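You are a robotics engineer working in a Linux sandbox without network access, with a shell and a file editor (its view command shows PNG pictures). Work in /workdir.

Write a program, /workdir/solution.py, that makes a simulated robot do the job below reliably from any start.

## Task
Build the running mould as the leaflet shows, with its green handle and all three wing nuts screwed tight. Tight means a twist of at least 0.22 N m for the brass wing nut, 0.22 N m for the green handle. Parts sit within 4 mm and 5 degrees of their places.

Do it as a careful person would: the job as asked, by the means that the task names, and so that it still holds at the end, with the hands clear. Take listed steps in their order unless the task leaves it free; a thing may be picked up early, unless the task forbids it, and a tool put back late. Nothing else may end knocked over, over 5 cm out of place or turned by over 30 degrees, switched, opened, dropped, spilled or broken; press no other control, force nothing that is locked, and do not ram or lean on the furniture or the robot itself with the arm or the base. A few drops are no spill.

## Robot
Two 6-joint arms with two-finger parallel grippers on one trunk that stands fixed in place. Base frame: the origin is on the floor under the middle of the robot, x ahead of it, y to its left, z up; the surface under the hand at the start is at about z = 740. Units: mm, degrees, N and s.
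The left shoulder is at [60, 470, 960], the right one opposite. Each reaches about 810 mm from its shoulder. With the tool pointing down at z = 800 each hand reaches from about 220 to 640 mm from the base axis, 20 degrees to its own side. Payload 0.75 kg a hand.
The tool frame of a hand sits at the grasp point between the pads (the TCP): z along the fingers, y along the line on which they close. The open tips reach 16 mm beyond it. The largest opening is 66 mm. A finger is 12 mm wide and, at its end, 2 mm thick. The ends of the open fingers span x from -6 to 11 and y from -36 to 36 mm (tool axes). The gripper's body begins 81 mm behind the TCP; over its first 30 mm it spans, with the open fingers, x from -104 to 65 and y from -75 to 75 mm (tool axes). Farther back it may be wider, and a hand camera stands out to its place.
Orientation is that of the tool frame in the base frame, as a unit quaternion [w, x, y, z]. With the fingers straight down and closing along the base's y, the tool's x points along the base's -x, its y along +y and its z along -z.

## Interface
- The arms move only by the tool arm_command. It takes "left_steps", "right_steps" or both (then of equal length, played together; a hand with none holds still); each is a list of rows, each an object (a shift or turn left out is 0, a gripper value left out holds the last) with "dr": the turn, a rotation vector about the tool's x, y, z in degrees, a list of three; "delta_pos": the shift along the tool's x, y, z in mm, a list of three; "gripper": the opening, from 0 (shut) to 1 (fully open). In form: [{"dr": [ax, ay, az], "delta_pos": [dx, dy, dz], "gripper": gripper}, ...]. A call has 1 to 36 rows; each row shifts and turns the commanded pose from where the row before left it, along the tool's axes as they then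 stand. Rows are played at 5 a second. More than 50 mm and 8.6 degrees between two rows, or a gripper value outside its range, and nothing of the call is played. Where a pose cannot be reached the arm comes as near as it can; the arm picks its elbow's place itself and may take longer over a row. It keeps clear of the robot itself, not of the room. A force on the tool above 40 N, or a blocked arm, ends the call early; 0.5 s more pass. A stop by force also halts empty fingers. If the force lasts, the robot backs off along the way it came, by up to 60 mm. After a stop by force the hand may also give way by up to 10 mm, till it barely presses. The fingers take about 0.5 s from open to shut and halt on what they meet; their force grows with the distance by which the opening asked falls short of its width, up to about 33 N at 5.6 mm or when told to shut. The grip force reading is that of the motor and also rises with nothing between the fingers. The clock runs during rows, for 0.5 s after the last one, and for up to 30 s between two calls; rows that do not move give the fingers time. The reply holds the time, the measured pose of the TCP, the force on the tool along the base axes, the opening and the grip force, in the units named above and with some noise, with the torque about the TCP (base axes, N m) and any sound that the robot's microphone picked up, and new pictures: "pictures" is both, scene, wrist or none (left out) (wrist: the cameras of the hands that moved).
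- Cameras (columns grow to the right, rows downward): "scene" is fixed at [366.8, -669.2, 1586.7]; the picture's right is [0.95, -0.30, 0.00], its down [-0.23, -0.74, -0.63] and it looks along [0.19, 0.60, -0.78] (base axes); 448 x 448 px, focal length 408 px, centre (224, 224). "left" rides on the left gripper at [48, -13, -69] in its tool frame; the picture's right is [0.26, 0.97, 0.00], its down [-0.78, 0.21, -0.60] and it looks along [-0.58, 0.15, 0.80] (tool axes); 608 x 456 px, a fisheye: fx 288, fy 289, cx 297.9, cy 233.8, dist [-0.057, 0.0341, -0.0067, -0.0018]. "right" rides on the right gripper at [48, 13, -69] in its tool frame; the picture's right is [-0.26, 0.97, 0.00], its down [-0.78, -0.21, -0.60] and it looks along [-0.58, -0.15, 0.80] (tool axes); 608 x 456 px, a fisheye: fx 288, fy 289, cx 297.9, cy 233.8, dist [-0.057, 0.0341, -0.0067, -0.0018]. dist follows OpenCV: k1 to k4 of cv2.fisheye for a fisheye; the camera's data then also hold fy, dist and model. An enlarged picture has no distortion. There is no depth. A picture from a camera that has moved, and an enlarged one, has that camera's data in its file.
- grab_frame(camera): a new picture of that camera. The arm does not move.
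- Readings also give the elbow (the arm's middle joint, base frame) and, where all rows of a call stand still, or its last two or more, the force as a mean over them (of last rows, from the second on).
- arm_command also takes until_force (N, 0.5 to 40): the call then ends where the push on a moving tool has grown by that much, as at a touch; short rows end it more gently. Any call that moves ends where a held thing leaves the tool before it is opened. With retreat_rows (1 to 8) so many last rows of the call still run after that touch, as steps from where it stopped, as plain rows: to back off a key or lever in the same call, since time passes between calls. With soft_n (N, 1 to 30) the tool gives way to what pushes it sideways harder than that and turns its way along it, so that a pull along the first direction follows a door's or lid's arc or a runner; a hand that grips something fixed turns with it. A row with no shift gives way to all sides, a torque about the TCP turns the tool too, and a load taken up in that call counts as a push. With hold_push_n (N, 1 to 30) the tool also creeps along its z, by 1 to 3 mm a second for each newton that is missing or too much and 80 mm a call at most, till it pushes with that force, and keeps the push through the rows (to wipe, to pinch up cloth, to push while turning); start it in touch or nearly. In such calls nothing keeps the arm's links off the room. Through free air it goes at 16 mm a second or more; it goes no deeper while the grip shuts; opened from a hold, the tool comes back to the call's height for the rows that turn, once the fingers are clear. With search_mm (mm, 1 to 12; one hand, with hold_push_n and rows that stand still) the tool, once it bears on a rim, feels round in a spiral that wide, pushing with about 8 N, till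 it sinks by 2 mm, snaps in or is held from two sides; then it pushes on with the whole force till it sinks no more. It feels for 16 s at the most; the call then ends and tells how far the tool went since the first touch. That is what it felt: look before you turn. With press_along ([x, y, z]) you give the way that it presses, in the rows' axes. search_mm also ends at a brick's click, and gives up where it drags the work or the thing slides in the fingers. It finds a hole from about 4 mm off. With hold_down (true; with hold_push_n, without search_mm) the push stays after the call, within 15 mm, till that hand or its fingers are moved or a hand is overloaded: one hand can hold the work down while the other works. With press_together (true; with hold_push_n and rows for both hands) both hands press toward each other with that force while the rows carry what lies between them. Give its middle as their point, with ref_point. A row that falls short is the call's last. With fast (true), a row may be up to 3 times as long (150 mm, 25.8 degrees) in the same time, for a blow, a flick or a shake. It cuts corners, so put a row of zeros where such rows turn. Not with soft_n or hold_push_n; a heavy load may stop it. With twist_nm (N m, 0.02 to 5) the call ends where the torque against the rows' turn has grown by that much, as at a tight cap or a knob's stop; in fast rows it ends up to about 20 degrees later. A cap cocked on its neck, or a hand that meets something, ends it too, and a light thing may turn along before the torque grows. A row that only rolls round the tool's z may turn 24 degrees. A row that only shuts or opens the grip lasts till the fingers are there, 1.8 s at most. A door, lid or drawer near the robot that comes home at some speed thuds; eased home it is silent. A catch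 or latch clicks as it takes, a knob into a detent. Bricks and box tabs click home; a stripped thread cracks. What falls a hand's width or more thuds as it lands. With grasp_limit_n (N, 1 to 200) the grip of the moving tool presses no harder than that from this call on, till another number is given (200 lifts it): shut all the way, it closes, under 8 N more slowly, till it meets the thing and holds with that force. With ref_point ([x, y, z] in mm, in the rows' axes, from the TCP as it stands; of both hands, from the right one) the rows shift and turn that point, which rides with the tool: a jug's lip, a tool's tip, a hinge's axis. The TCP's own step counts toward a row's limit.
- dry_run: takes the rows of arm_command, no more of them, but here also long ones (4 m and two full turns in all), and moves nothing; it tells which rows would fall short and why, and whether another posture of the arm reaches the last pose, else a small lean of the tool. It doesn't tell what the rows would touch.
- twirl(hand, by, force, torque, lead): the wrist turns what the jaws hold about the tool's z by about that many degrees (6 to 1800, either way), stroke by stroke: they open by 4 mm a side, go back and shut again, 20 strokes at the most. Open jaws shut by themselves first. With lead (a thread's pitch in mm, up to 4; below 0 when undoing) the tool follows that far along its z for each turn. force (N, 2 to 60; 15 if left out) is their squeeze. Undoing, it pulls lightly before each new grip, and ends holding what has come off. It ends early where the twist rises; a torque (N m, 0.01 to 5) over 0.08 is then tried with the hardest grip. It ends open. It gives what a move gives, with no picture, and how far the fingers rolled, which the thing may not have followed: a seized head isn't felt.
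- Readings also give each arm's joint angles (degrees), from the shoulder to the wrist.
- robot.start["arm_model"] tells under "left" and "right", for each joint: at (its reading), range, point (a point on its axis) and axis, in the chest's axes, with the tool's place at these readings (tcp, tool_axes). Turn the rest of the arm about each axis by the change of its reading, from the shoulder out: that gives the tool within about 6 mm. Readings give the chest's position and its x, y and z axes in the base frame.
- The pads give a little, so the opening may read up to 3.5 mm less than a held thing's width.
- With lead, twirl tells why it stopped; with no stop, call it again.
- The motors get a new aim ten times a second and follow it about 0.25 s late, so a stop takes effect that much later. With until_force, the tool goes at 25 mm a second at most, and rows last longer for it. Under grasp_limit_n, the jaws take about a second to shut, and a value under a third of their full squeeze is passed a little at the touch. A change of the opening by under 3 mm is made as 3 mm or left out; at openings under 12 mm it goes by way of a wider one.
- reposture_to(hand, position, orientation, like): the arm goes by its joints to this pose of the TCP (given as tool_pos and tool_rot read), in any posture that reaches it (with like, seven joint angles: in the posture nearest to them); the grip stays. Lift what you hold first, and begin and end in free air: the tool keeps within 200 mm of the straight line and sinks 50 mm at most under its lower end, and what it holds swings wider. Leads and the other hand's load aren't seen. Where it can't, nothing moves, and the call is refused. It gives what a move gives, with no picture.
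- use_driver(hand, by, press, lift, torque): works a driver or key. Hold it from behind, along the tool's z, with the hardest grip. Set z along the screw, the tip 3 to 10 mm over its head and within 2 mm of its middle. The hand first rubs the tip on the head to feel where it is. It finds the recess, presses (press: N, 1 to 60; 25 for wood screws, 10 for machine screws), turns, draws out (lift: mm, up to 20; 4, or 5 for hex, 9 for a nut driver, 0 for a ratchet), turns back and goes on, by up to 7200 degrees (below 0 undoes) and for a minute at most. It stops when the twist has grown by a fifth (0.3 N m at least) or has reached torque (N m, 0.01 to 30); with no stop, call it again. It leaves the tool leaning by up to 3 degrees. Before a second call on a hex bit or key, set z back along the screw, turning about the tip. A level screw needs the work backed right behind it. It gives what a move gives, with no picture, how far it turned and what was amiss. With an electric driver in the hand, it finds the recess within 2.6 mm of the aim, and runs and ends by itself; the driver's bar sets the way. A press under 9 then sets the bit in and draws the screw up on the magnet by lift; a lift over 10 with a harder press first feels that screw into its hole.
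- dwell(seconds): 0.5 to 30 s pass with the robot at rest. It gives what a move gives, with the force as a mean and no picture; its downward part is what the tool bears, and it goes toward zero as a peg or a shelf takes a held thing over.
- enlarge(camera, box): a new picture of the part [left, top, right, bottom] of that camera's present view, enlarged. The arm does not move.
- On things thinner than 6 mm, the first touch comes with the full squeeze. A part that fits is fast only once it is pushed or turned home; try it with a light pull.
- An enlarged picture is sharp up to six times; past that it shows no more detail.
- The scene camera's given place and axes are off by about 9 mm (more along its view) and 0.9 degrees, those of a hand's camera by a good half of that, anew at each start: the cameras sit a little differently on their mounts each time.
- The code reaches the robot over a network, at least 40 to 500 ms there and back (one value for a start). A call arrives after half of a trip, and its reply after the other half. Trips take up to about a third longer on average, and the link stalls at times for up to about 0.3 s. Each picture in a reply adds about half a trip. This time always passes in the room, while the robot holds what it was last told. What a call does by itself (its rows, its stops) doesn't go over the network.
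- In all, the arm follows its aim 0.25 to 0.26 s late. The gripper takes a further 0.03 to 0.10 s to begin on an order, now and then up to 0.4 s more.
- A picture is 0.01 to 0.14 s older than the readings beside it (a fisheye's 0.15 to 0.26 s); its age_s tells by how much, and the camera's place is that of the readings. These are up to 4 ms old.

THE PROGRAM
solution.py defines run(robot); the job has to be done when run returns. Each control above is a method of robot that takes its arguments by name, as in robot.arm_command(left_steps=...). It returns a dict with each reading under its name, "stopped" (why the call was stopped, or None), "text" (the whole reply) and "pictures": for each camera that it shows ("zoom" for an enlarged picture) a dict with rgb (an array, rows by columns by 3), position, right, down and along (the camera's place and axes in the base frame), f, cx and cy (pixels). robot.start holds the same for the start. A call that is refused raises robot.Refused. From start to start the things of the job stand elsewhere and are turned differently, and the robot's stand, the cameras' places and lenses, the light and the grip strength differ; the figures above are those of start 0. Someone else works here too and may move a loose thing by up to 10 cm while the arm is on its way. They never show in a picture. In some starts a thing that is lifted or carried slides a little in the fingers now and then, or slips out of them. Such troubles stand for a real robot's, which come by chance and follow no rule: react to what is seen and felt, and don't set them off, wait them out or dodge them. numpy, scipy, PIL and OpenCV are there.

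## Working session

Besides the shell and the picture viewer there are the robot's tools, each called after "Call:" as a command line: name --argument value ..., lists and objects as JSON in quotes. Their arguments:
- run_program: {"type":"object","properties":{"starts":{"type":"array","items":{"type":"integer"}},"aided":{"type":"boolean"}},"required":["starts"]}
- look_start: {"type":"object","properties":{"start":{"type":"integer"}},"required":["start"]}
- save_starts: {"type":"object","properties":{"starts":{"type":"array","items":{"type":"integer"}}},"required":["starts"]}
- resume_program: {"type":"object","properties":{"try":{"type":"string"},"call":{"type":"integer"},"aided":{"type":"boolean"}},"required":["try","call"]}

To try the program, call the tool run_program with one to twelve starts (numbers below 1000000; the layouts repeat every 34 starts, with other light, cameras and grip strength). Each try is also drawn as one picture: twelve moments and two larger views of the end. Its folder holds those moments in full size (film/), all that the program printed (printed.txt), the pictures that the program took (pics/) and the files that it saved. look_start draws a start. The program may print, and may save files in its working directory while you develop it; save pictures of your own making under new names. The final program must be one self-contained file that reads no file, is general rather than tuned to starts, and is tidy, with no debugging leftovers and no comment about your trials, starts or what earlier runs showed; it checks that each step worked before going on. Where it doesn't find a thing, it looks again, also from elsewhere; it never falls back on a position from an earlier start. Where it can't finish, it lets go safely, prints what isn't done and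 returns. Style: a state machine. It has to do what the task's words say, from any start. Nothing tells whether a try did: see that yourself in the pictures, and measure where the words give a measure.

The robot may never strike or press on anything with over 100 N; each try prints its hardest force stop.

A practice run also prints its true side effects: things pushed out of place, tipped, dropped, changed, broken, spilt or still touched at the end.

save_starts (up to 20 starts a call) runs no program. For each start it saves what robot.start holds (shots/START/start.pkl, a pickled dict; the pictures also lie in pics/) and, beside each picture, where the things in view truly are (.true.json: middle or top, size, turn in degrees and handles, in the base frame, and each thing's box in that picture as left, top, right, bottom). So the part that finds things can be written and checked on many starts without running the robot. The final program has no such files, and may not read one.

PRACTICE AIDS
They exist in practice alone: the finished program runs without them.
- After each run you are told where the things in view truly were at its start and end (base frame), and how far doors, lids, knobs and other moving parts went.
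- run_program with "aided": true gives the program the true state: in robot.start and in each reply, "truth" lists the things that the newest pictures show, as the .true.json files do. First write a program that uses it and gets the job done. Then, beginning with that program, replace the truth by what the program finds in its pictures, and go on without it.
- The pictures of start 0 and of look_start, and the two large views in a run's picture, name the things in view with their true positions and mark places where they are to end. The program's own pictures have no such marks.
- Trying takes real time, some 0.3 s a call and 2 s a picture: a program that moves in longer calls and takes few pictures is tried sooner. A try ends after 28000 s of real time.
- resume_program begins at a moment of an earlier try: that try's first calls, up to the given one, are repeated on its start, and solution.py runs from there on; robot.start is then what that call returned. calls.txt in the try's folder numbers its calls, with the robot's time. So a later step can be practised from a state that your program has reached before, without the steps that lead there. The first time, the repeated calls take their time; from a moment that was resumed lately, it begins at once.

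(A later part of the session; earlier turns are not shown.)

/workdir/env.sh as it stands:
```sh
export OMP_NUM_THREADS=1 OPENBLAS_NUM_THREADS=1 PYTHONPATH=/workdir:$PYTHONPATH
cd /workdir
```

Call:
resume_program --try "041_start3" --call 721 --aided true

```text
start 3: the program ran to its end; ended at 1480 s after 371 calls; force stops 0; side effects: horse nut1 is still touched; picture: runs/042_start3/film.png
truly, at the start (base frame, mm): mould slipper middle [386.0, 17.0, 791.0], turned 76.0 degrees; mould stock middle [596.0, 116.0, 791.0], turned -118.0 degrees; zinc template middle [625.0, 407.0, 748.0], turned 168.0 degrees; red brace middle [616.0, -127.0, 746.0], turned 118.0 degrees; red brace middle [588.0, -460.0, 746.0], turned 127.0 degrees; green handle middle [434.0, -368.0, 757.0], turned 63.0 degrees; brass wing nut middle [442.0, -301.0, 748.0], turned -173.0 degrees; brass wing nut middle [363.0, -382.0, 748.0], turned -8.0 degrees; brass wing nut middle [461.0, -242.0, 748.0], turned -119.0 degrees; template rest middle [581.0, 295.0, 781.0], turned -104.0 degrees
truly, at the end (base frame, mm): mould slipper middle [337.0, -83.0, 791.0], turned -101.0 degrees; mould stock middle [400.0, -95.0, 791.0], turned -101.0 degrees; zinc template middle [412.0, -97.0, 777.0], turned -101.0 degrees; red brace middle [416.0, -41.0, 818.0], turned 131.0 degrees; red brace middle [396.0, -149.0, 830.0], turned -153.0 degrees; green handle middle [345.0, -84.0, 834.0], turned 94.0 degrees; brass wing nut middle [378.0, -522.0, 749.0], turned -90.0 degrees; brass wing nut middle [474.0, -108.0, 863.0], turned 111.0 degrees; brass wing nut middle [499.0, -563.0, 747.0], turned 149.0 degrees; leaflet middle [837.0, -172.0, 873.0], turned -90.0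 degrees; template rest middle [581.0, 295.0, 781.0], turned -104.0 degrees
```

```bash
. /workdir/env.sh; cd /workdir; wc -l src/*.py
```

```text
    39 src/dev0.py
    54 src/dev1.py
    30 src/e2.py
    11 src/e3.py
    22 src/e4.py
    30 src/e5.py
    13 src/e6.py
     5 src/e7.py
     9 src/e8.py
     8 src/go.py
    45 src/kin0.py
   113 src/p1_geometry.py
   186 src/p2_shapes.py
   201 src/p3_vision.py
   283 src/p4_arms.py
   229 src/p5_motion.py
   193 src/p6_finding.py
   469 src/p7_planning.py
   292 src/p8_handling.py
   384 src/p9_building.py
   232 src/p9z_job.py
    75 src/vis0.py
    67 src/x0.py
    15 src/x1.py
    14 src/x2.py
    14 src/x3.py
    20 src/x4.py
     9 src/x5.py
    21 src/x6.py
    10 src/x7.py
    15 src/x8.py
    29 src/x9.py
  3137 total
```

```bash
. /workdir/env.sh; cd /workdir; cat src/x9.py; cat runs/042_start3/trace.txt | cut -c1-220 | head -120
```

```text
def run(robot):
    rig=restore(robot,Job); arm=rig.arms[1]; body=arm.load; foot=np.zeros((1,3)); stud='stock'
    def at(h,off=0): return rig.upright(arm,rig.stud(stud)+off+h*Z,-ROLL)
    def where(tag,off):
        rig.watch(arm,True); T=arm.tool()
        t=[(x['centre'],x['yaw'],x.get('tilt')) for x in rig.robot.last.get('truth') or [] if x['name'][-5:] in('stock','g nut') and x['centre'][2]>780]
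        d=body.T[:3,3]-rig.stud(stud)
        say(rig,tag,np.r_[d@T[:3,0],d@T[:3,1],d[2]],'tip %.1f'%np.degrees(np.arcsin(arm.hold[0,2])),arm.width,'stud',rig.stud(stud)[:2],t)
        return d
    rig.reach(arm,at(25)@inv(arm.hold)); rig.watch(arm)
    for ox,oy in [(0,0),(0,0.8),(0.8,0),(0,1.4),(0,-2.2),(1.4,0),(-1.4,0),(0,3),(2.2,0),(-2.2,0)]:
        off=(ox*arm.tool()[:3,0]+oy*arm.tool()[:3,1])*[1,1,0]
        say(rig,'=== offset',ox,oy)
        inward=unit((arm.shoulder-rig.stud(stud))*[1,1,0])
        rig.place(arm,at(4.5,off)@inv(arm.hold),1.0,30)
        for k in range(8):
            d=where('hover',off); miss=(d-off+inward*0.18*d[2])*[1,1,0]
            if norm(miss)<0.45: break
            axes,points,T=arm.chain(arm.q); p=(T@arm.hold)[:3,3]
            J=np.radians(np.cross(axes,p-points)).T[:2,3:5]
            rig.follow(arm,[arm.q+np.r_[0,0,0,np.linalg.solve(J,-miss[:2]),0]],0.1)
        stalls=0
        for k in range(8):
            rig.follow(arm,[arm.q+[0,0.16,0,0,0,0]],0.1); before,d=d,where('down',off)
            stalls=stalls+1 if before[2]-d[2]<0.5 and d[2]<1 else 0
            if stalls==2 or d[2]<-3: break
        rig.line(arm,shifted(arm.tool(),6*Z),20); where('up',off)
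        if abs(arm.hold[0,2])>0.25: break
    finish(rig)
[725] inspect nut 0.77 [ 0.21  0.15 -0.59 -0.06 -0.36  0.13] 39.60 [0. 0. 0.]
[725] track 0.77 510 [-0.78 -1.02 -0.06  0.15] stock yaw -0.26
[725] === offset 0 0
[728] hover [0.22 0.51 3.51] tip -0.3 39.6 stud [ 475.2  -105.31] [([402.0, -95.0, 791.0], -100.0, 0), ([476.0, -108.0, 856.0], 111.0, 1)]
[731] hover [ 0.98 -0.8   3.55] tip -0.3 39.6 stud [ 475.15 -105.93] [([402.0, -95.0, 791.0], -100.0, 0), ([476.0, -107.0, 856.0], 111.0, 1)]
[734] hover [-0.15 -0.29  3.83] tip -0.4 39.6 stud [ 475.05 -105.41] [([402.0, -95.0, 791.0], -100.0, 0), ([476.0, -107.0, 856.0], 111.0, 1)]
[737] hover [ 0.21 -0.17  4.07] tip -0.3 39.6 stud [ 475.14 -105.41] [([402.0, -95.0, 791.0], -100.0, 0), ([476.0, -107.0, 856.0], 111.0, 1)]
[740] hover [ 0.35 -0.19  4.27] tip -0.3 39.6 stud [ 475.13 -105.29] [([402.0, -95.0, 791.0], -100.0, 0), ([476.0, -107.0, 856.0], 111.0, 1)]
[743] down [-0.03 -0.45  4.27] tip -0.3 39.6 stud [ 475.23 -105.74] [([402.0, -95.0, 791.0], -100.0, 0), ([476.0, -107.0, 856.0], 111.0, 1)]
[746] down [-0.76 -0.28  4.19] tip -0.2 39.6 stud [ 475.17 -105.55] [([402.0, -95.0, 791.0], -100.0, 0), ([475.0, -108.0, 857.0], 111.0, 1)]
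[749] down [-0.44 -0.59  4.02] tip -0.4 39.6 stud [ 475.28 -105.43] [([402.0, -95.0, 791.0], -100.0, 0), ([475.0, -107.0, 856.0], 111.0, 1)]
[752] down [-0.88 -0.6   3.75] tip -0.2 39.6 stud [ 475.09 -105.52] [([402.0, -95.0, 791.0], -100.0, 0), ([475.0, -108.0, 856.0], 111.0, 1)]
[755] down [-1.26 -0.74  3.14] tip -0.3 39.6 stud [ 475.1  -105.55] [([402.0, -95.0, 791.0], -100.0, 0), ([475.0, -108.0, 855.0], 111.0, 1)]
[758] down [-1.56 -0.86  2.98] tip -0.3 39.6 stud [ 475.03 -105.55] [([402.0, -95.0, 791.0], -100.0, 0), ([474.0, -107.0, 856.0], 111.0, 1)]
[761] down [-1.8  -1.02  2.3 ] tip -0.2 39.6 stud [ 475.1  -105.61] [([402.0, -95.0, 791.0], -100.0, 0), ([474.0, -107.0, 855.0], 111.0, 1)]
[764] down [-1.94 -1.31  1.59] tip -0.4 39.6 stud [ 475.15 -105.55] [([402.0, -95.0, 791.0], -100.0, 0), ([474.0, -107.0, 854.0], 111.0, 1)]
[767] up [-3.01 -0.55  8.35] tip -0.1 39.6 stud [ 475.4 -105.5] [([402.0, -95.0, 791.0], -100.0, 0), ([473.0, -108.0, 861.0], 111.0, 1)]
[767] === offset 0 0.8
[771] hover [0.52 1.4  4.2 ] tip -0.3 39.6 stud [ 475.28 -105.74] [([402.0, -95.0, 791.0], -100.0, 0), ([477.0, -109.0, 857.0], 111.0, 1)]
[774] hover [0.3  0.53 4.57] tip -0.3 39.6 stud [ 474.98 -105.58] [([402.0, -95.0, 791.0], -100.0, 0), ([476.0, -108.0, 857.0], 111.0, 1)]
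[777] hover [0.49 0.5  4.79] tip -0.3 39.6 stud [ 474.95 -105.65] [([402.0, -95.0, 791.0], -100.0, 0), ([476.0, -108.0, 857.0], 111.0, 1)]
[780] down [-0.03  0.25  4.56] tip -0.4 39.6 stud [ 475.11 -105.57] [([402.0, -95.0, 791.0], -100.0, 0), ([476.0, -108.0, 857.0], 111.0, 1)]
[783] down [-0.41  0.08  4.59] tip -0.3 39.6 stud [ 475.27 -105.63] [([402.0, -95.0, 791.0], -100.0, 0), ([476.0, -108.0, 857.0], 111.0, 1)]
[786] down [-0.74 -0.09  4.17] tip -0.3 39.6 stud [ 475.08 -105.48] [([402.0, -95.0, 791.0], -100.0, 0), ([475.0, -108.0, 856.0], 111.0, 1)]
[789] down [-0.9  -0.46  3.84] tip -0.3 39.6 stud [ 475.   -105.58] [([402.0, -95.0, 791.0], -100.0, 0), ([475.0, -108.0, 856.0], 111.0, 1)]
[792] down [-0.93 -0.86  3.38] tip -0.2 39.6 stud [ 475.37 -105.28] [([402.0, -95.0, 791.0], -100.0, 0), ([475.0, -107.0, 856.0], 111.0, 1)]
[795] down [-1.21 -1.07  3.41] tip -0.2 39.6 stud [ 475.38 -105.4 ] [([402.0, -95.0, 791.0], -100.0, 0), ([475.0, -107.0, 856.0], 111.0, 1)]
[798] down [-1.26 -1.52  3.2 ] tip -0.2 39.6 stud [ 475.46 -105.49] [([402.0, -95.0, 791.0], -100.0, 0), ([475.0, -107.0, 856.0], 111.0, 1)]
[801] down [-1.31 -1.62  3.09] tip -0.2 39.6 stud [ 475.05 -105.65] [([402.0, -95.0, 791.0], -100.0, 0), ([474.0, -107.0, 856.0], 110.0, 1)]
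[804] up [-2.7  -1.42  8.42] tip -0.3 39.6 stud [ 475.32 -105.8 ] [([402.0, -95.0, 791.0], -100.0, 0), ([473.0, -108.0, 861.0], 110.0, 1)]
[804] === offset 0.8 0
[807] hover [0.84 0.79 5.42] tip -0.3 39.6 stud [ 475.38 -105.71] [([402.0, -95.0, 791.0], -100.0, 0), ([477.0, -108.0, 858.0], 111.0, 0)]
[810] hover [ 1.77 -0.72  5.68] tip -0.4 39.6 stud [ 474.88 -105.82] [([402.0, -95.0, 791.0], -100.0, 0), ([477.0, -107.0, 858.0], 111.0, 1)]
[813] down [ 2.14 -1.13  5.29] tip -0.3 39.6 stud [ 475.39 -105.34] [([402.0, -95.0, 791.0], -100.0, 0), ([478.0, -106.0, 858.0], 111.0, 1)]
[816] down [ 1.34 -1.27  4.35] tip -0.4 39.6 stud [ 475.38 -105.52] [([402.0, -95.0, 791.0], -100.0, 0), ([477.0, -106.0, 857.0], 111.0, 1)]
[819] down [ 1.59 -1.82  4.4 ] tip -0.4 39.6 stud [ 475.28 -105.7 ] [([402.0, -95.0, 791.0], -100.0, 0), ([477.0, -106.0, 857.0], 111.0, 1)]
[822] down [ 1.4  -1.91  4.24] tip -0.4 39.6 stud [ 475.24 -105.31] [([402.0, -95.0, 791.0], -100.0, 0), ([477.0, -106.0, 857.0], 111.0, 1)]
[825] down [ 1.22 -2.22  4.11] tip -0.4 39.6 stud [ 475.36 -105.37] [([402.0, -95.0, 791.0], -100.0, 0), ([477.0, -105.0, 857.0], 111.0, 1)]
[828] down [ 1.32 -2.42  3.53] tip -0.5 39.6 stud [ 475.25 -105.49] [([402.0, -95.0, 791.0], -100.0, 0), ([476.0, -105.0, 856.0], 111.0, 1)]
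[831] down [ 1.22 -2.72  3.43] tip -0.5 39.6 stud [ 475.28 -105.54] [([402.0, -95.0, 791.0], -100.0, 0), ([476.0, -105.0, 856.0], 111.0, 1)]
[834] down [ 1.84 -3.12  3.39] tip -0.5 39.6 stud [ 475.05 -105.61] [([402.0, -95.0, 791.0], -100.0, 0), ([477.0, -104.0, 856.0], 111.0, 2)]
[837] up [ 0.9  -2.87  8.62] tip -0.3 39.6 stud [ 475.19 -105.46] [([402.0, -95.0, 791.0], -100.0, 0), ([476.0, -105.0, 861.0], 111.0, 1)]
[837] === offset 0 1.4
[842] hover [0.4  1.88 4.72] tip -0.2 39.6 stud [ 474.91 -105.53] [([402.0, -95.0, 791.0], -100.0, 0), ([477.0, -109.0, 857.0], 111.0, 1)]
[845] hover [0.38 0.76 5.18] tip -0.3 39.6 stud [ 475.16 -105.57] [([402.0, -95.0, 791.0], -100.0, 0), ([477.0, -108.0, 857.0], 111.0, 1)]
[848] hover [1.03 0.68 5.14] tip -0.2 39.6 stud [ 475.11 -105.51] [([402.0, -95.0, 791.0], -100.0, 0), ([477.0, -108.0, 858.0], 111.0, 1)]
[851] down [1.55 0.26 5.14] tip -0.3 39.6 stud [ 475.06 -105.65] [([402.0, -95.0, 791.0], -100.0, 0), ([477.0, -108.0, 857.0], 111.0, 1)]
[854] down [1.01 0.15 4.35] tip -0.2 39.6 stud [ 475.16 -105.46] [([402.0, -95.0, 791.0], -100.0, 0), ([477.0, -108.0, 857.0], 111.0, 1)]
[857] down [ 0.9  -0.24  3.77] tip -0.4 39.6 stud [ 475.28 -105.67] [([402.0, -95.0, 791.0], -100.0, 0), ([477.0, -107.0, 856.0], 111.0, 1)]
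[860] down [ 0.   -0.22  2.5 ] tip -0.3 39.6 stud [ 475.12 -105.8 ] [([402.0, -95.0, 791.0], -100.0, 0), ([476.0, -108.0, 855.0], 111.0, 1)]
[863] down [-0.77 -0.26  0.93] tip -0.3 39.6 stud [ 475.06 -105.7 ] [([402.0, -95.0, 791.0], -100.0, 0), ([475.0, -108.0, 853.0], 111.0, 1)]
[866] down [-0.9  -0.63  0.86] tip -0.2 39.6 stud [ 475.12 -105.76] [([402.0, -95.0, 791.0], -100.0, 0), ([475.0, -108.0, 853.0], 110.0, 1)]
[869] down [-1.36 -0.72  1.1 ] tip -0.2 39.6 stud [ 474.94 -105.55] [([402.0, -95.0, 791.0], -100.0, 0), ([474.0, -108.0, 853.0], 110.0, 1)]
[872] down [-0.28  0.39 -1.03] tip 0.0 39.6 stud [ 473.88 -105.87] [([401.0, -95.0, 791.0], -100.0, 0), ([475.0, -108.0, 851.0], 110.0, 0)]
[875] up [-0.31  0.36  4.52] tip -0.3 39.6 stud [ 473.74 -106.59] [([400.0, -95.0, 791.0], -101.0, 0), ([474.0, -109.0, 857.0], 110.0, 0)]
[875] === offset 0 -2.2
[880] hover [ 1.   -2.28  5.81] tip -0.4 39.6 stud [ 473.78 -106.38] [([400.0, -95.0, 791.0], -101.0, 0), ([475.0, -106.0, 858.0], 111.0, 1)]
[883] down [-0.09 -2.36  4.75] tip -0.5 39.6 stud [ 473.65 -106.35] [([400.0, -95.0, 791.0], -101.0, 0), ([474.0, -107.0, 857.0], 111.0, 1)]
[886] down [-1.06 -2.15  3.43] tip -0.4 39.6 stud [ 473.73 -106.47] [([400.0, -95.0, 791.0], -101.0, 0), ([473.0, -107.0, 856.0], 111.0, 0)]
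[889] down [-0.43 -2.72  3.1 ] tip -0.4 39.6 stud [ 473.68 -106.14] [([400.0, -95.0, 791.0], -101.0, 0), ([473.0, -106.0, 855.0], 111.0, 1)]
[892] down [-1.14 -2.73  2.8 ] tip -0.4 39.6 stud [ 473.79 -106.16] [([400.0, -95.0, 791.0], -101.0, 0), ([473.0, -106.0, 855.0], 111.0, 0)]
[895] down [-1.24 -3.06  2.67] tip -0.5 39.6 stud [ 473.78 -106.43] [([400.0, -95.0, 791.0], -101.0, 0), ([472.0, -106.0, 855.0], 111.0, 0)]
[898] down [-1.23 -3.23  2.74] tip -0.6 39.6 stud [ 473.83 -106.39] [([400.0, -95.0, 791.0], -101.0, 0), ([472.0, -106.0, 855.0], 111.0, 0)]
[901] down [-1.14 -3.42  2.65] tip -0.5 39.6 stud [ 473.87 -106.46] [([400.0, -95.0, 791.0], -101.0, 0), ([472.0, -106.0, 855.0], 111.0, 0)]
[904] down [-0.97 -3.59  2.54] tip -0.5 39.6 stud [ 473.64 -106.34] [([400.0, -95.0, 791.0], -101.0, 0), ([472.0, -106.0, 855.0], 111.0, 0)]
[907] up [-2.91 -3.1   8.75] tip -0.5 39.6 stud [ 473.8  -106.43] [([400.0, -95.0, 791.0], -101.0, 0), ([471.0, -107.0, 861.0], 111.0, 0)]
[907] === offset 1.4 0
[911] hover [ 1.89 -0.32  4.1 ] tip -0.5 39.6 stud [ 473.73 -106.44] [([400.0, -95.0, 791.0], -101.0, 0), ([476.0, -108.0, 856.0], 111.0, 1)]
[914] down [ 1.48 -0.42  3.55] tip -0.5 39.6 stud [ 473.79 -106.37] [([400.0, -95.0, 791.0], -101.0, 0), ([476.0, -108.0, 856.0], 111.0, 1)]
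[917] down [ 1.4  -0.49  3.76] tip -0.5 39.6 stud [ 473.7  -106.58] [([400.0, -95.0, 791.0], -101.0, 0), ([476.0, -108.0, 856.0], 111.0, 1)]
[920] down [ 1.24 -0.66  3.64] tip -0.5 39.6 stud [ 473.76 -106.57] [([400.0, -95.0, 791.0], -101.0, 0), ([475.0, -108.0, 856.0], 111.0, 1)]
[923] down [ 0.85 -0.61  3.53] tip -0.6 39.6 stud [ 473.86 -106.49] [([400.0, -95.0, 791.0], -101.0, 0), ([475.0, -108.0, 856.0], 111.0, 1)]
[926] down [ 1.02 -0.8   3.83] tip -0.5 39.6 stud [ 473.82 -106.5 ] [([400.0, -95.0, 791.0], -101.0, 0), ([475.0, -108.0, 856.0], 111.0, 1)]
[929] down [ 1.08 -0.98  3.71] tip -0.7 39.6 stud [ 473.92 -106.48] [([400.0, -95.0, 791.0], -101.0, 0), ([475.0, -108.0, 856.0], 111.0, 1)]
[932] down [ 0.91 -1.06  3.32] tip -0.6 39.6 stud [ 473.86 -106.63] [([400.0, -95.0, 791.0], -101.0, 0), ([475.0, -108.0, 855.0], 111.0, 1)]
[935] down [-0.64 -0.65  2.09] tip -0.5 39.6 stud [ 473.72 -106.61] [([400.0, -95.0, 791.0], -101.0, 0), ([474.0, -108.0, 854.0], 111.0, 0)]
[938] up [-1.73 -0.56  9.05] tip -0.3 39.6 stud [ 473.82 -106.61] [([400.0, -95.0, 791.0], -101.0, 0), ([473.0, -109.0, 861.0], 111.0, 0)]
[938] === offset -1.4 0
[942] hover [-2.13  0.37  3.64] tip -0.3 39.6 stud [ 473.79 -106.29] [([400.0, -95.0, 791.0], -101.0, 0), ([473.0, -110.0, 856.0], 111.0, 0)]
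[945] hover [-1.73 -0.58  3.99] tip -0.4 39.6 stud [ 473.82 -106.37] [([400.0, -95.0, 791.0], -101.0, 0), ([473.0, -109.0, 856.0], 111.0, 0)]
[948] hover [-1.51 -0.57  4.21] tip -0.4 39.6 stud [ 473.74 -106.41] [([400.0, -95.0, 791.0], -101.0, 0), ([473.0, -109.0, 857.0], 111.0, 1)]
[951] hover [-0.93 -0.56  4.31] tip -0.5 39.6 stud [ 473.58 -106.56] [([400.0, -95.0, 791.0], -101.0, 0), ([474.0, -109.0, 857.0], 111.0, 1)]
[954] down [-1.09 -0.8   4.11] tip -0.5 39.6 stud [ 473.76 -106.47] [([400.0, -95.0, 791.0], -101.0, 0), ([473.0, -108.0, 857.0], 111.0, 1)]
[957] down [-0.87 -1.06  3.94] tip -0.6 39.6 stud [ 473.92 -106.61] [([400.0, -95.0, 791.0], -101.0, 0), ([473.0, -108.0, 856.0], 111.0, 1)]
[960] down [-1.92 -0.76  2.99] tip -0.3 39.6 stud [ 473.66 -106.48] [([400.0, -95.0, 791.0], -101.0, 0), ([473.0, -109.0, 855.0], 111.0, 1)]
[963] down [-2.31 -0.66  3.13] tip -0.4 39.6 stud [ 473.63 -106.55] [([400.0, -95.0, 791.0], -101.0, 0), ([472.0, -109.0, 855.0], 111.0, 0)]
[966] down [-3.04 -0.61  3.13] tip -0.2 39.6 stud [ 473.79 -106.26] [([400.0, -95.0, 791.0], -101.0, 0), ([472.0, -109.0, 855.0], 111.0, 0)]
[969] down [-3.38 -0.51  3.  ] tip -0.3 39.6 stud [ 473.76 -106.19] [([400.0, -95.0, 791.0], -101.0, 0), ([471.0, -109.0, 855.0], 111.0, 0)]
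[972] down [-3.38 -0.6   3.01] tip -0.4 39.6 stud [ 473.69 -106.18] [([400.0, -95.0, 791.0], -101.0, 0), ([471.0, -109.0, 855.0], 111.0, 0)]
[975] down [-3.42 -0.81  2.85] tip -0.3 39.6 stud [ 473.68 -106.38] [([400.0, -95.0, 791.0], -101.0, 0), ([471.0, -109.0, 855.0], 111.0, 0)]
[978] up [-4.58 -0.24  9.09] tip -0.2 39.6 stud [ 473.61 -106.65] [([400.0, -95.0, 791.0], -101.0, 0), ([471.0, -110.0, 862.0], 111.0, 0)]
[978] === offset 0 3
[983] hover [-0.09  2.44  4.49] tip -0.4 39.6 stud [ 473.78 -106.4 ] [([400.0, -95.0, 791.0], -101.0, 0), ([475.0, -111.0, 857.0], 111.0, 1)]
[986] hover [0.11 2.57 4.76] tip -0.4 39.6 stud [ 473.87 -106.29] [([400.0, -95.0, 791.0], -101.0, 0), ([476.0, -111.0, 857.0], 111.0, 1)]
[989] hover [0.52 2.5  5.2 ] tip -0.4 39.6 stud [ 473.54 -106.46] [([400.0, -95.0, 791.0], -101.0, 0), ([476.0, -111.0, 857.0], 111.0, 1)]
[992] down [-0.84  2.81  3.68] tip -0.4 39.6 stud [ 473.75 -106.14] [([400.0, -95.0, 791.0], -101.0, 0), ([475.0, -111.0, 856.0], 111.0, 0)]
[995] down [-1.08  2.57  3.64] tip -0.3 39.6 stud [ 473.92 -106.26] [([400.0, -95.0, 791.0], -101.0, 0), ([475.0, -111.0, 856.0], 111.0, 0)]
[998] down [-1.16  2.51  3.48] tip -0.3 39.6 stud [ 473.67 -106.26] [([400.0, -95.0, 791.0], -101.0, 0), ([474.0, -111.0, 856.0], 111.0, 0)]
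[1001] down [-1.67  2.48  3.62] tip -0.3 39.6 stud [ 473.83 -106.2 ] [([400.0, -95.0, 791.0], -101.0, 0), ([474.0, -111.0, 856.0], 111.0, 0)]
[1004] down [-1.16  2.2   3.34] tip -0.4 39.6 stud [ 473.59 -106.22] [([400.0, -95.0, 791.0], -101.0, 0), ([474.0, -111.0, 856.0], 111.0, 1)]
[1007] down [-1.32  1.93  3.14] tip -0.3 39.6 stud [ 473.7  -106.34] [([400.0, -95.0, 791.0], -101.0, 0), ([474.0, -111.0, 856.0], 111.0, 1)]
[1010] down [-2.04  2.08  3.24] tip -0.3 39.6 stud [ 473.52 -106.21] [([400.0, -95.0, 791.0], -101.0, 0), ([473.0, -111.0, 856.0], 111.0, 0)]
[1013] down [-3.6   2.39  2.36] tip -0.3 39.6 stud [ 473.47 -106.46] [([400.0, -95.0, 791.0], -101.0, 0), ([472.0, -112.0, 855.0], 111.0, 0)]
[1016] up [-3.31  2.29  7.56] tip -0.3 39.6 stud [ 473.86 -106.17] [([400.0, -95.0, 791.0], -101.0, 0), ([473.0, -112.0, 860.0], 111.0, 0)]
[1016] === offset 2.2 0
[1019] hover [ 3.22 -0.38  5.06] tip -0.4 39.6 stud [ 473.67 -106.24] [([400.0, -95.0, 791.0], -101.0, 0), ([477.0, -107.0, 857.0], 111.0, 1)]
[1022] down [ 3.37 -0.7   5.09] tip -0.4 39.6 stud [ 473.74 -106.23] [([400.0, -95.0, 791.0], -101.0, 0), ([477.0, -107.0, 857.0], 111.0, 1)]
[1025] down [ 3.3  -0.94  4.72] tip -0.5 39.6 stud [ 473.96 -106.25] [([400.0, -95.0, 791.0], -101.0, 0), ([477.0, -107.0, 857.0], 111.0, 1)]
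[1028] down [ 3.75 -1.33  4.77] tip -0.3 39.6 stud [ 473.93 -106.29] [([400.0, -95.0, 791.0], -101.0, 0), ([478.0, -106.0, 857.0], 111.0, 1)]
[1031] down [ 4.17 -1.64  4.68] tip -0.4 39.6 stud [ 473.64 -106.29] [([400.0, -95.0, 791.0], -101.0, 0), ([478.0, -106.0, 857.0], 111.0, 1)]
[1034] down [ 4.07 -1.86  4.68] tip -0.4 39.6 stud [ 473.57 -106.38] [([400.0, -95.0, 791.0], -101.0, 0), ([478.0, -105.0, 857.0], 111.0, 1)]
[1037] down [ 4.13 -2.07  4.57] tip -0.5 39.6 stud [ 473.75 -106.19] [([400.0, -95.0, 791.0], -101.0, 0), ([478.0, -105.0, 857.0], 111.0, 1)]
[1040] down [ 3.06 -1.78  3.7 ] tip -0.4 39.6 stud [ 473.79 -106.21] [([400.0, -95.0, 791.0], -101.0, 0), ([477.0, -106.0, 856.0], 111.0, 1)]
[1043] down [ 2.98 -1.87  3.74] tip -0.4 39.6 stud [ 473.74 -106.34] [([400.0, -95.0, 791.0], -101.0, 0), ([477.0, -106.0, 856.0], 111.0, 1)]
[1046] up [ 3.36 -1.81  9.49] tip -0.5 39.6 stud [ 473.71 -106.12] [([400.0, -95.0, 791.0], -101.0, 0), ([477.0, -106.0, 862.0], 111.0, 1)]
[1046] === offset -2.2 0
[1049] hover [-2.98  0.5   4.36] tip -0.3 39.6 stud [ 473.8  -106.32] [([400.0, -95.0, 791.0], -101.0, 0), ([472.0, -110.0, 857.0], 111.0, 0)]
[1052] hover [-2.64 -0.65  4.92] tip -0.4 39.6 stud [ 473.92 -106.58] [([400.0, -95.0, 791.0], -101.0, 0), ([472.0, -109.0, 857.0], 111.0, 0)]
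[1055] hover [-2.31 -0.49  5.11] tip -0.3 39.6 stud [ 473.94 -106.61] [([400.0, -95.0, 791.0], -101.0, 0), ([472.0, -109.0, 857.0], 111.0, 1)]
[1058] hover [-2.22 -0.42  5.51] tip -0.3 39.6 stud [ 473.89 -106.42] [([400.0, -95.0, 791.0], -101.0, 0), ([473.0, -109.0, 858.0], 111.0, 1)]
```

```bash
. /workdir/env.sh; cd /workdir; cat src/p1_geometry.py src/p2_shapes.py
```

```text
"""Builds the running mould of the leaflet with two soft arms and their hand cameras.

The program calibrates both arms on the bench's texture, finds the parts by fitting their
shapes to the pictures, and then runs a state machine with one state for each step of the job.
Lengths are in mm and angles in degrees; poses are 4 x 4 matrices in the base frame.
"""
import collections
import copy
import enum
import functools
import itertools

import cv2
import numpy as np
from scipy.linalg import block_diag
from scipy.spatial import ConvexHull
from scipy.spatial.transform import Rotation

BENCH = 740.0
X, Y, Z = np.eye(3)


# ---------------------------------------------------------------- geometry

def rx(angle):
    c, s = np.cos(np.radians(angle)), np.sin(np.radians(angle))
    return np.array([[1, 0, 0], [0, c, -s], [0, s, c]])


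def ry(angle):
    c, s = np.cos(np.radians(angle)), np.sin(np.radians(angle))
    return np.array([[c, 0, s], [0, 1, 0], [-s, 0, c]])


def rz(angle):
    c, s = np.cos(np.radians(angle)), np.sin(np.radians(angle))
    return np.array([[c, -s, 0], [s, c, 0], [0, 0, 1]])


def rmat(vector):
    return cv2.Rodrigues(np.radians(np.asarray(vector, float)))[0]


def rvec(R):
    return np.degrees(Rotation.from_matrix(R[:3, :3]).as_rotvec())


def pose(R=None, p=None):
    T = np.eye(4)
    if R is not None:
        T[:3, :3] = R
    if p is not None:
        T[:3, 3] = p
    return T


def inv(T):
    return pose(T[:3, :3].T, -T[:3, :3].T @ T[:3, 3])


def apply(T, points):
    return np.asarray(points) @ T[:3, :3].T + T[:3, 3]


def shifted(T, by):
    T = T.copy()
    T[..., :3, 3] += by
    return T


def turned(T, R, about):
    return pose(R @ T[:3, :3], about + R @ (T[:3, 3] - about))


def blend(A, B, share):
    turn = rmat(share * rvec(B[:3, :3] @ A[:3, :3].T))
    return pose(turn @ A[:3, :3], A[:3, 3] + share * (B[:3, 3] - A[:3, 3]))


def norm(v):
    return np.linalg.norm(v, axis=-1)


def unit(v):
    v = np.asarray(v, float)
    return v / np.maximum(norm(v)[..., None], 1e-12)


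def angle_between(a, b):
    return float(np.degrees(np.arccos(np.clip(unit(a) @ unit(b), -1, 1))))


def azimuth(v):
    return float(np.degrees(np.arctan2(v[1], v[0])))


def gap(A, B):
    """Distance and angle between two poses."""
    return float(norm(A[:3, 3] - B[:3, 3])), float(norm(rvec(A[:3, :3] @ B[:3, :3].T)))


def swing(a, b):
    """The least rotation that turns direction a into b."""
    return rmat(unit(np.cross(a, b)) * angle_between(a, b))


def frame(z, y, p):
    """The pose at p with this z axis and its y axis nearest to y."""
    z = unit(z)
    x = unit(np.cross(y, z))
    return pose(np.array([x, np.cross(z, x), z]).T, p)


# ---------------------------------------------------------------- shapes

class Shape:
    """Convex solids, for hiding and for collisions, and the edges that a camera sees of them."""

    def __init__(self):
        self.hulls, self.edges, self.lathes = [], [], []

    def solid(self, corners):
        self.hulls.append(np.asarray(corners, float))
        return self

    def line(self, points, closed=False):
        points = np.asarray(points, float)
        self.edges += list(zip(points, np.roll(points, -1, 0)))[:None if closed else -1]
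        return self

    def prism(self, axis, span, outline, pieces=None, sharp=None):
        """An outline drawn out along an axis; a hollow outline needs its convex pieces."""
        ends = [np.insert(np.array(outline, float), axis, at, 1) for at in span]
        self.line(ends[0], True).line(ends[1], True)
        self.edges += [(ends[0][i], ends[1][i]) for i in sharp or range(len(outline))]
        for piece in pieces or [outline]:
            self.solid(np.vstack([np.insert(np.array(piece, float), axis, at, 1) for at in span]))
        return self

    def box(self, x, y, z):
        return self.prism(2, z, rectangle(x, y))

    def block(self, x, y, z):
        return self.solid(list(itertools.product(x, y, z)))

    def ring(self, x, y, z, radius):
        return self.line(circle(radius, 20, z) + [x, y, 0], True)

    def lathe(self, x, y, profile, count=24):
        """A convex turned body about a vertical axis, from its (radius, height) profile."""
        self.lathes.append(np.vstack([circle(radius, count, z) for radius, z in profile]) + [x, y, 0])
        return self.solid(np.vstack([circle(radius, count // 2, z) for radius, z in profile]) + [x, y, 0])

    def stud(self, x, y, foot, top):
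        return self.lathe(x, y, [(STUD, foot), (STUD, top)], 16)

    def done(self, spacing=6.0):
        planes, skin = [], []
        for corners in self.hulls:
            hull = ConvexHull(corners)
            planes.append(np.unique(hull.equations.round(5), axis=0))
            skin.append(corners[hull.vertices])
            for i, j in {tuple(sorted(e)) for t in hull.simplices for e in itertools.combinations(t, 2)}:
                count = int(norm(corners[i] - corners[j]) / spacing) + 2
                skin.append(np.linspace(corners[i], corners[j], count)[1:-1])
        self.planes = np.vstack(planes).astype(np.float32)
        self.first = np.cumsum([0] + [len(p) for p in planes[:-1]])
        skin = np.vstack(skin)
        self.skin = skin[np.unique((skin / (0.6 * spacing)).round(), axis=0, return_index=True)[1]]
        self.corners = np.vstack(self.hulls)
        self.centre = (self.corners.min(0) + self.corners.max(0)) / 2
        self.half = self.corners.max(0) - self.centre
        self.radius = norm(self.corners - self.centre).max()
        self.edges = np.array(self.edges).reshape(-1, 2, 3)
        return self

    def distance(self, points):
        """How far points lie outside at the least; below 0 inside."""
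        heights = self.planes[:, :3] @ points.T.astype(np.float32) + self.planes[:, 3:]
        return np.maximum.reduceat(heights, self.first).min(0)

    def hides(self, eye, points, grow=-0.2):
        """Which points the shape, grown by so much, hides from the eye."""
        outside = (self.planes[:, :3] @ eye + self.planes[:, 3] - grow).astype(np.float32)[:, None]
        rate = self.planes[:, :3] @ (points - eye).T.astype(np.float32)
        rate[np.abs(rate) < 1e-6] = 1e-6
        at = -outside / rate
        enter = np.maximum.reduceat(np.where(rate < 0, at, 0), self.first)
        leave = np.minimum.reduceat(np.where(rate > 0, at, 1), self.first)
        return (np.maximum(enter, 0) < np.minimum(leave, 1)).any(0)

    def contours(self, eye):
        """The edges, with the outlines that the turned bodies show to this eye."""
        found = [self.edges]
        for points in self.lathes:
            towards = unit(points.mean(0) - eye)
            local = (points - eye) @ frame(towards, np.eye(3)[np.abs(towards).argmin()], eye)[:3, :3]
            rim = points[cv2.convexHull((local[:, :2] / local[:, 2:]).astype(np.float32), returnPoints=False)[:, 0]]
            found.append(np.stack([rim, np.roll(rim, -1, 0)], 1))
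        return np.vstack(found)


def rectangle(a, b):
    return [(a[0], b[0]), (a[1], b[0]), (a[1], b[1]), (a[0], b[1])]


def circle(radius, count, z=0.0):
    turn = np.arange(count) * 2 * np.pi / count
    return np.stack([radius * np.cos(turn), radius * np.sin(turn), np.full(count, z)], 1)


STUD = 3.7
CENTRE_STUD, STOCK_STUD = np.array([0.0, 8.0]), np.array([0.0, 140.0])
LOW_STUD, HIGH_STUD = np.array([-110.0, 0.0]), np.array([110.0, 0.0])
ARCH = [(0, 17), (1, 20.5), (4, 21.6), (7, 20.4), (9, 21.5), (11, 25.1), (15, 26.4), (18, 25.9), (27, 30.1),
        (37, 33.1), (47, 34.6), (60, 35.1)]


def arch(first, last, drop):
    half = [(along * (last - first) / 120, height - drop) for along, height in ARCH]
    return [(first + a, b) for a, b in half] + [(last - a, b) for a, b in half[-2::-1]]


def arch_pieces(curve, near, far, foot, top):
    return [rectangle((near, curve[0][0]), (foot, top)), rectangle((curve[-1][0], far), (foot, top)),
            rectangle((near, far), (curve[11][1], top)),
            [curve[2], curve[5], curve[9], (curve[9][0], top), (near, top)],
            [curve[-3], curve[-6], curve[-10], (curve[-10][0], top), (far, top)]]


def slipper_shape():
    shape = Shape().box((-130, 130), (-25, 25), (0, 17.6)).stud(*CENTRE_STUD, 17.6, 78.9)
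    for side, top in ((-1, 71.8), (1, 83.8)):
        shape.box((110 * side - 15.8, 110 * side + 15.8), (-19.8, 19.8), (17.6, top)).stud(110 * side, 0, top, top + 19)
        shape.prism(1, (-22, 22), [(9.7 * side, 17.6), (34 * side, 17.6), (22.2 * side, 39.5), (9.7 * side, 39.5)])
    return shape.done()


def stock_shape():
    curve = arch(23, 143, 0)
    outline = [(143, 0), (167, 0), (167, 70), (-54, 70), (-54, 0), (-34, 0), (-34, 18), (18, 18), (18, 0), (23, 0)]
    pieces = arch_pieces(curve, 18, 167, 0, 70) + [rectangle((-54, -34), (0, 70)), rectangle((-54, 23), (18, 70))]
    return Shape().prism(0, (-9, 9), outline + curve, pieces, range(10)).ring(0, 0, 70, 4.4).stud(0, 132, 70, 102.7).done()


def template_shape():
    curve = arch(23.2, 141, 3.1)
    outline = [(141, 2), (157, 2), (157, 70), (20, 70), (20, 2), (23.2, 2)]
    shape = Shape().prism(0, (9.5, 11.5), outline + curve, arch_pieces(curve, 20, 157, 2, 72), range(6))
    shape.box((-11.5, 11.5), (-20, 157), (70, 72)).box((-11.5, -9.5), (20, 157), (56, 70))
    for y, z in itertools.product((0, 132), (70, 72)):
        shape.ring(0, y, z, 5)
    return shape.done()


def brace_shape():
    return Shape().box((-103, 103), (-12, 12), (0, 11.6)).ring(-89, 0, 11.6, 5.1).ring(89, 0, 11.6, 5.1).done()


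def nut_shape():
    shape = Shape().lathe(0, 0, [(8, 0), (6.6, 9.1)])
    shape.ring(0, 0, 0, 8).ring(0, 0, 0, 4.4).ring(0, 0, 9.1, 6.6).ring(0, 0, 9.1, 4.4)
    wing = [(7.6, 1.2), (12.1, 2), (19.1, 9), (20.6, 15.1), (18.1, 19.2), (13, 18.7), (6.3, 9.3)]
    for side in (-1, 1):
        shape.prism(1, (-1.7, 1.7), [(side * x, z) for x, z in wing])
    return shape.done(4)


def handle_shape():
    knob = [(10.9, 16), (16.6, 23.4), (18, 26.7), (18, 38.6), (17, 41.4), (14, 44)]
    return Shape().lathe(0, 0, [(11.7, 0), (11.7, 8), (10.9, 16)]).lathe(0, 0, knob).ring(0, 0, 8, 11.7).done()


def rest_shape():
    return Shape().box((-30, 30), (-97.5, 97.5), (0, 9.5)).box((-8, 8), (-77.3, 77.3), (9.5, 82)).done()


def leaflet_shape():
    face = [(-210, -96.5, 0), (210, -96.5, 0), (210, 29, 267), (-210, 29, 267)]
    return Shape().line(face, True).solid(face + [(-210, 96.5, 0), (210, 96.5, 0)]).done(12)


@functools.cache
def hand_shape(width, whole=True):
    """A gripper opened so many mm, or only its fingers, in the tool frame."""
    shape = Shape()
    levels = [(16, (-2.3, 8.3), (0, 2)), (-35, (-21, 20), (4.3, 22)), (-55, (-29, 30), (6, 26.5)), (-74, (-21, 21), (6, 26.5))]
    for side in (-1, 1):
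        shape.solid([(x, side * (width / 2 + y), z) for z, xs, ys in levels for x in xs for y in ys])
    if whole:
        shape.block((-37, 33), (-78, 78), (-104, -74)).block((40, 68), (-32, 32), (-100, -66))
        shape.block((-117, 45), (-28, 28), (-150, -96))
    return shape.done(5)


SHAPES = dict(slipper=slipper_shape(), stock=stock_shape(), template=template_shape(), brace=brace_shape(),
              nut=nut_shape(), handle=handle_shape(), rest=rest_shape(), leaflet=leaflet_shape())
```

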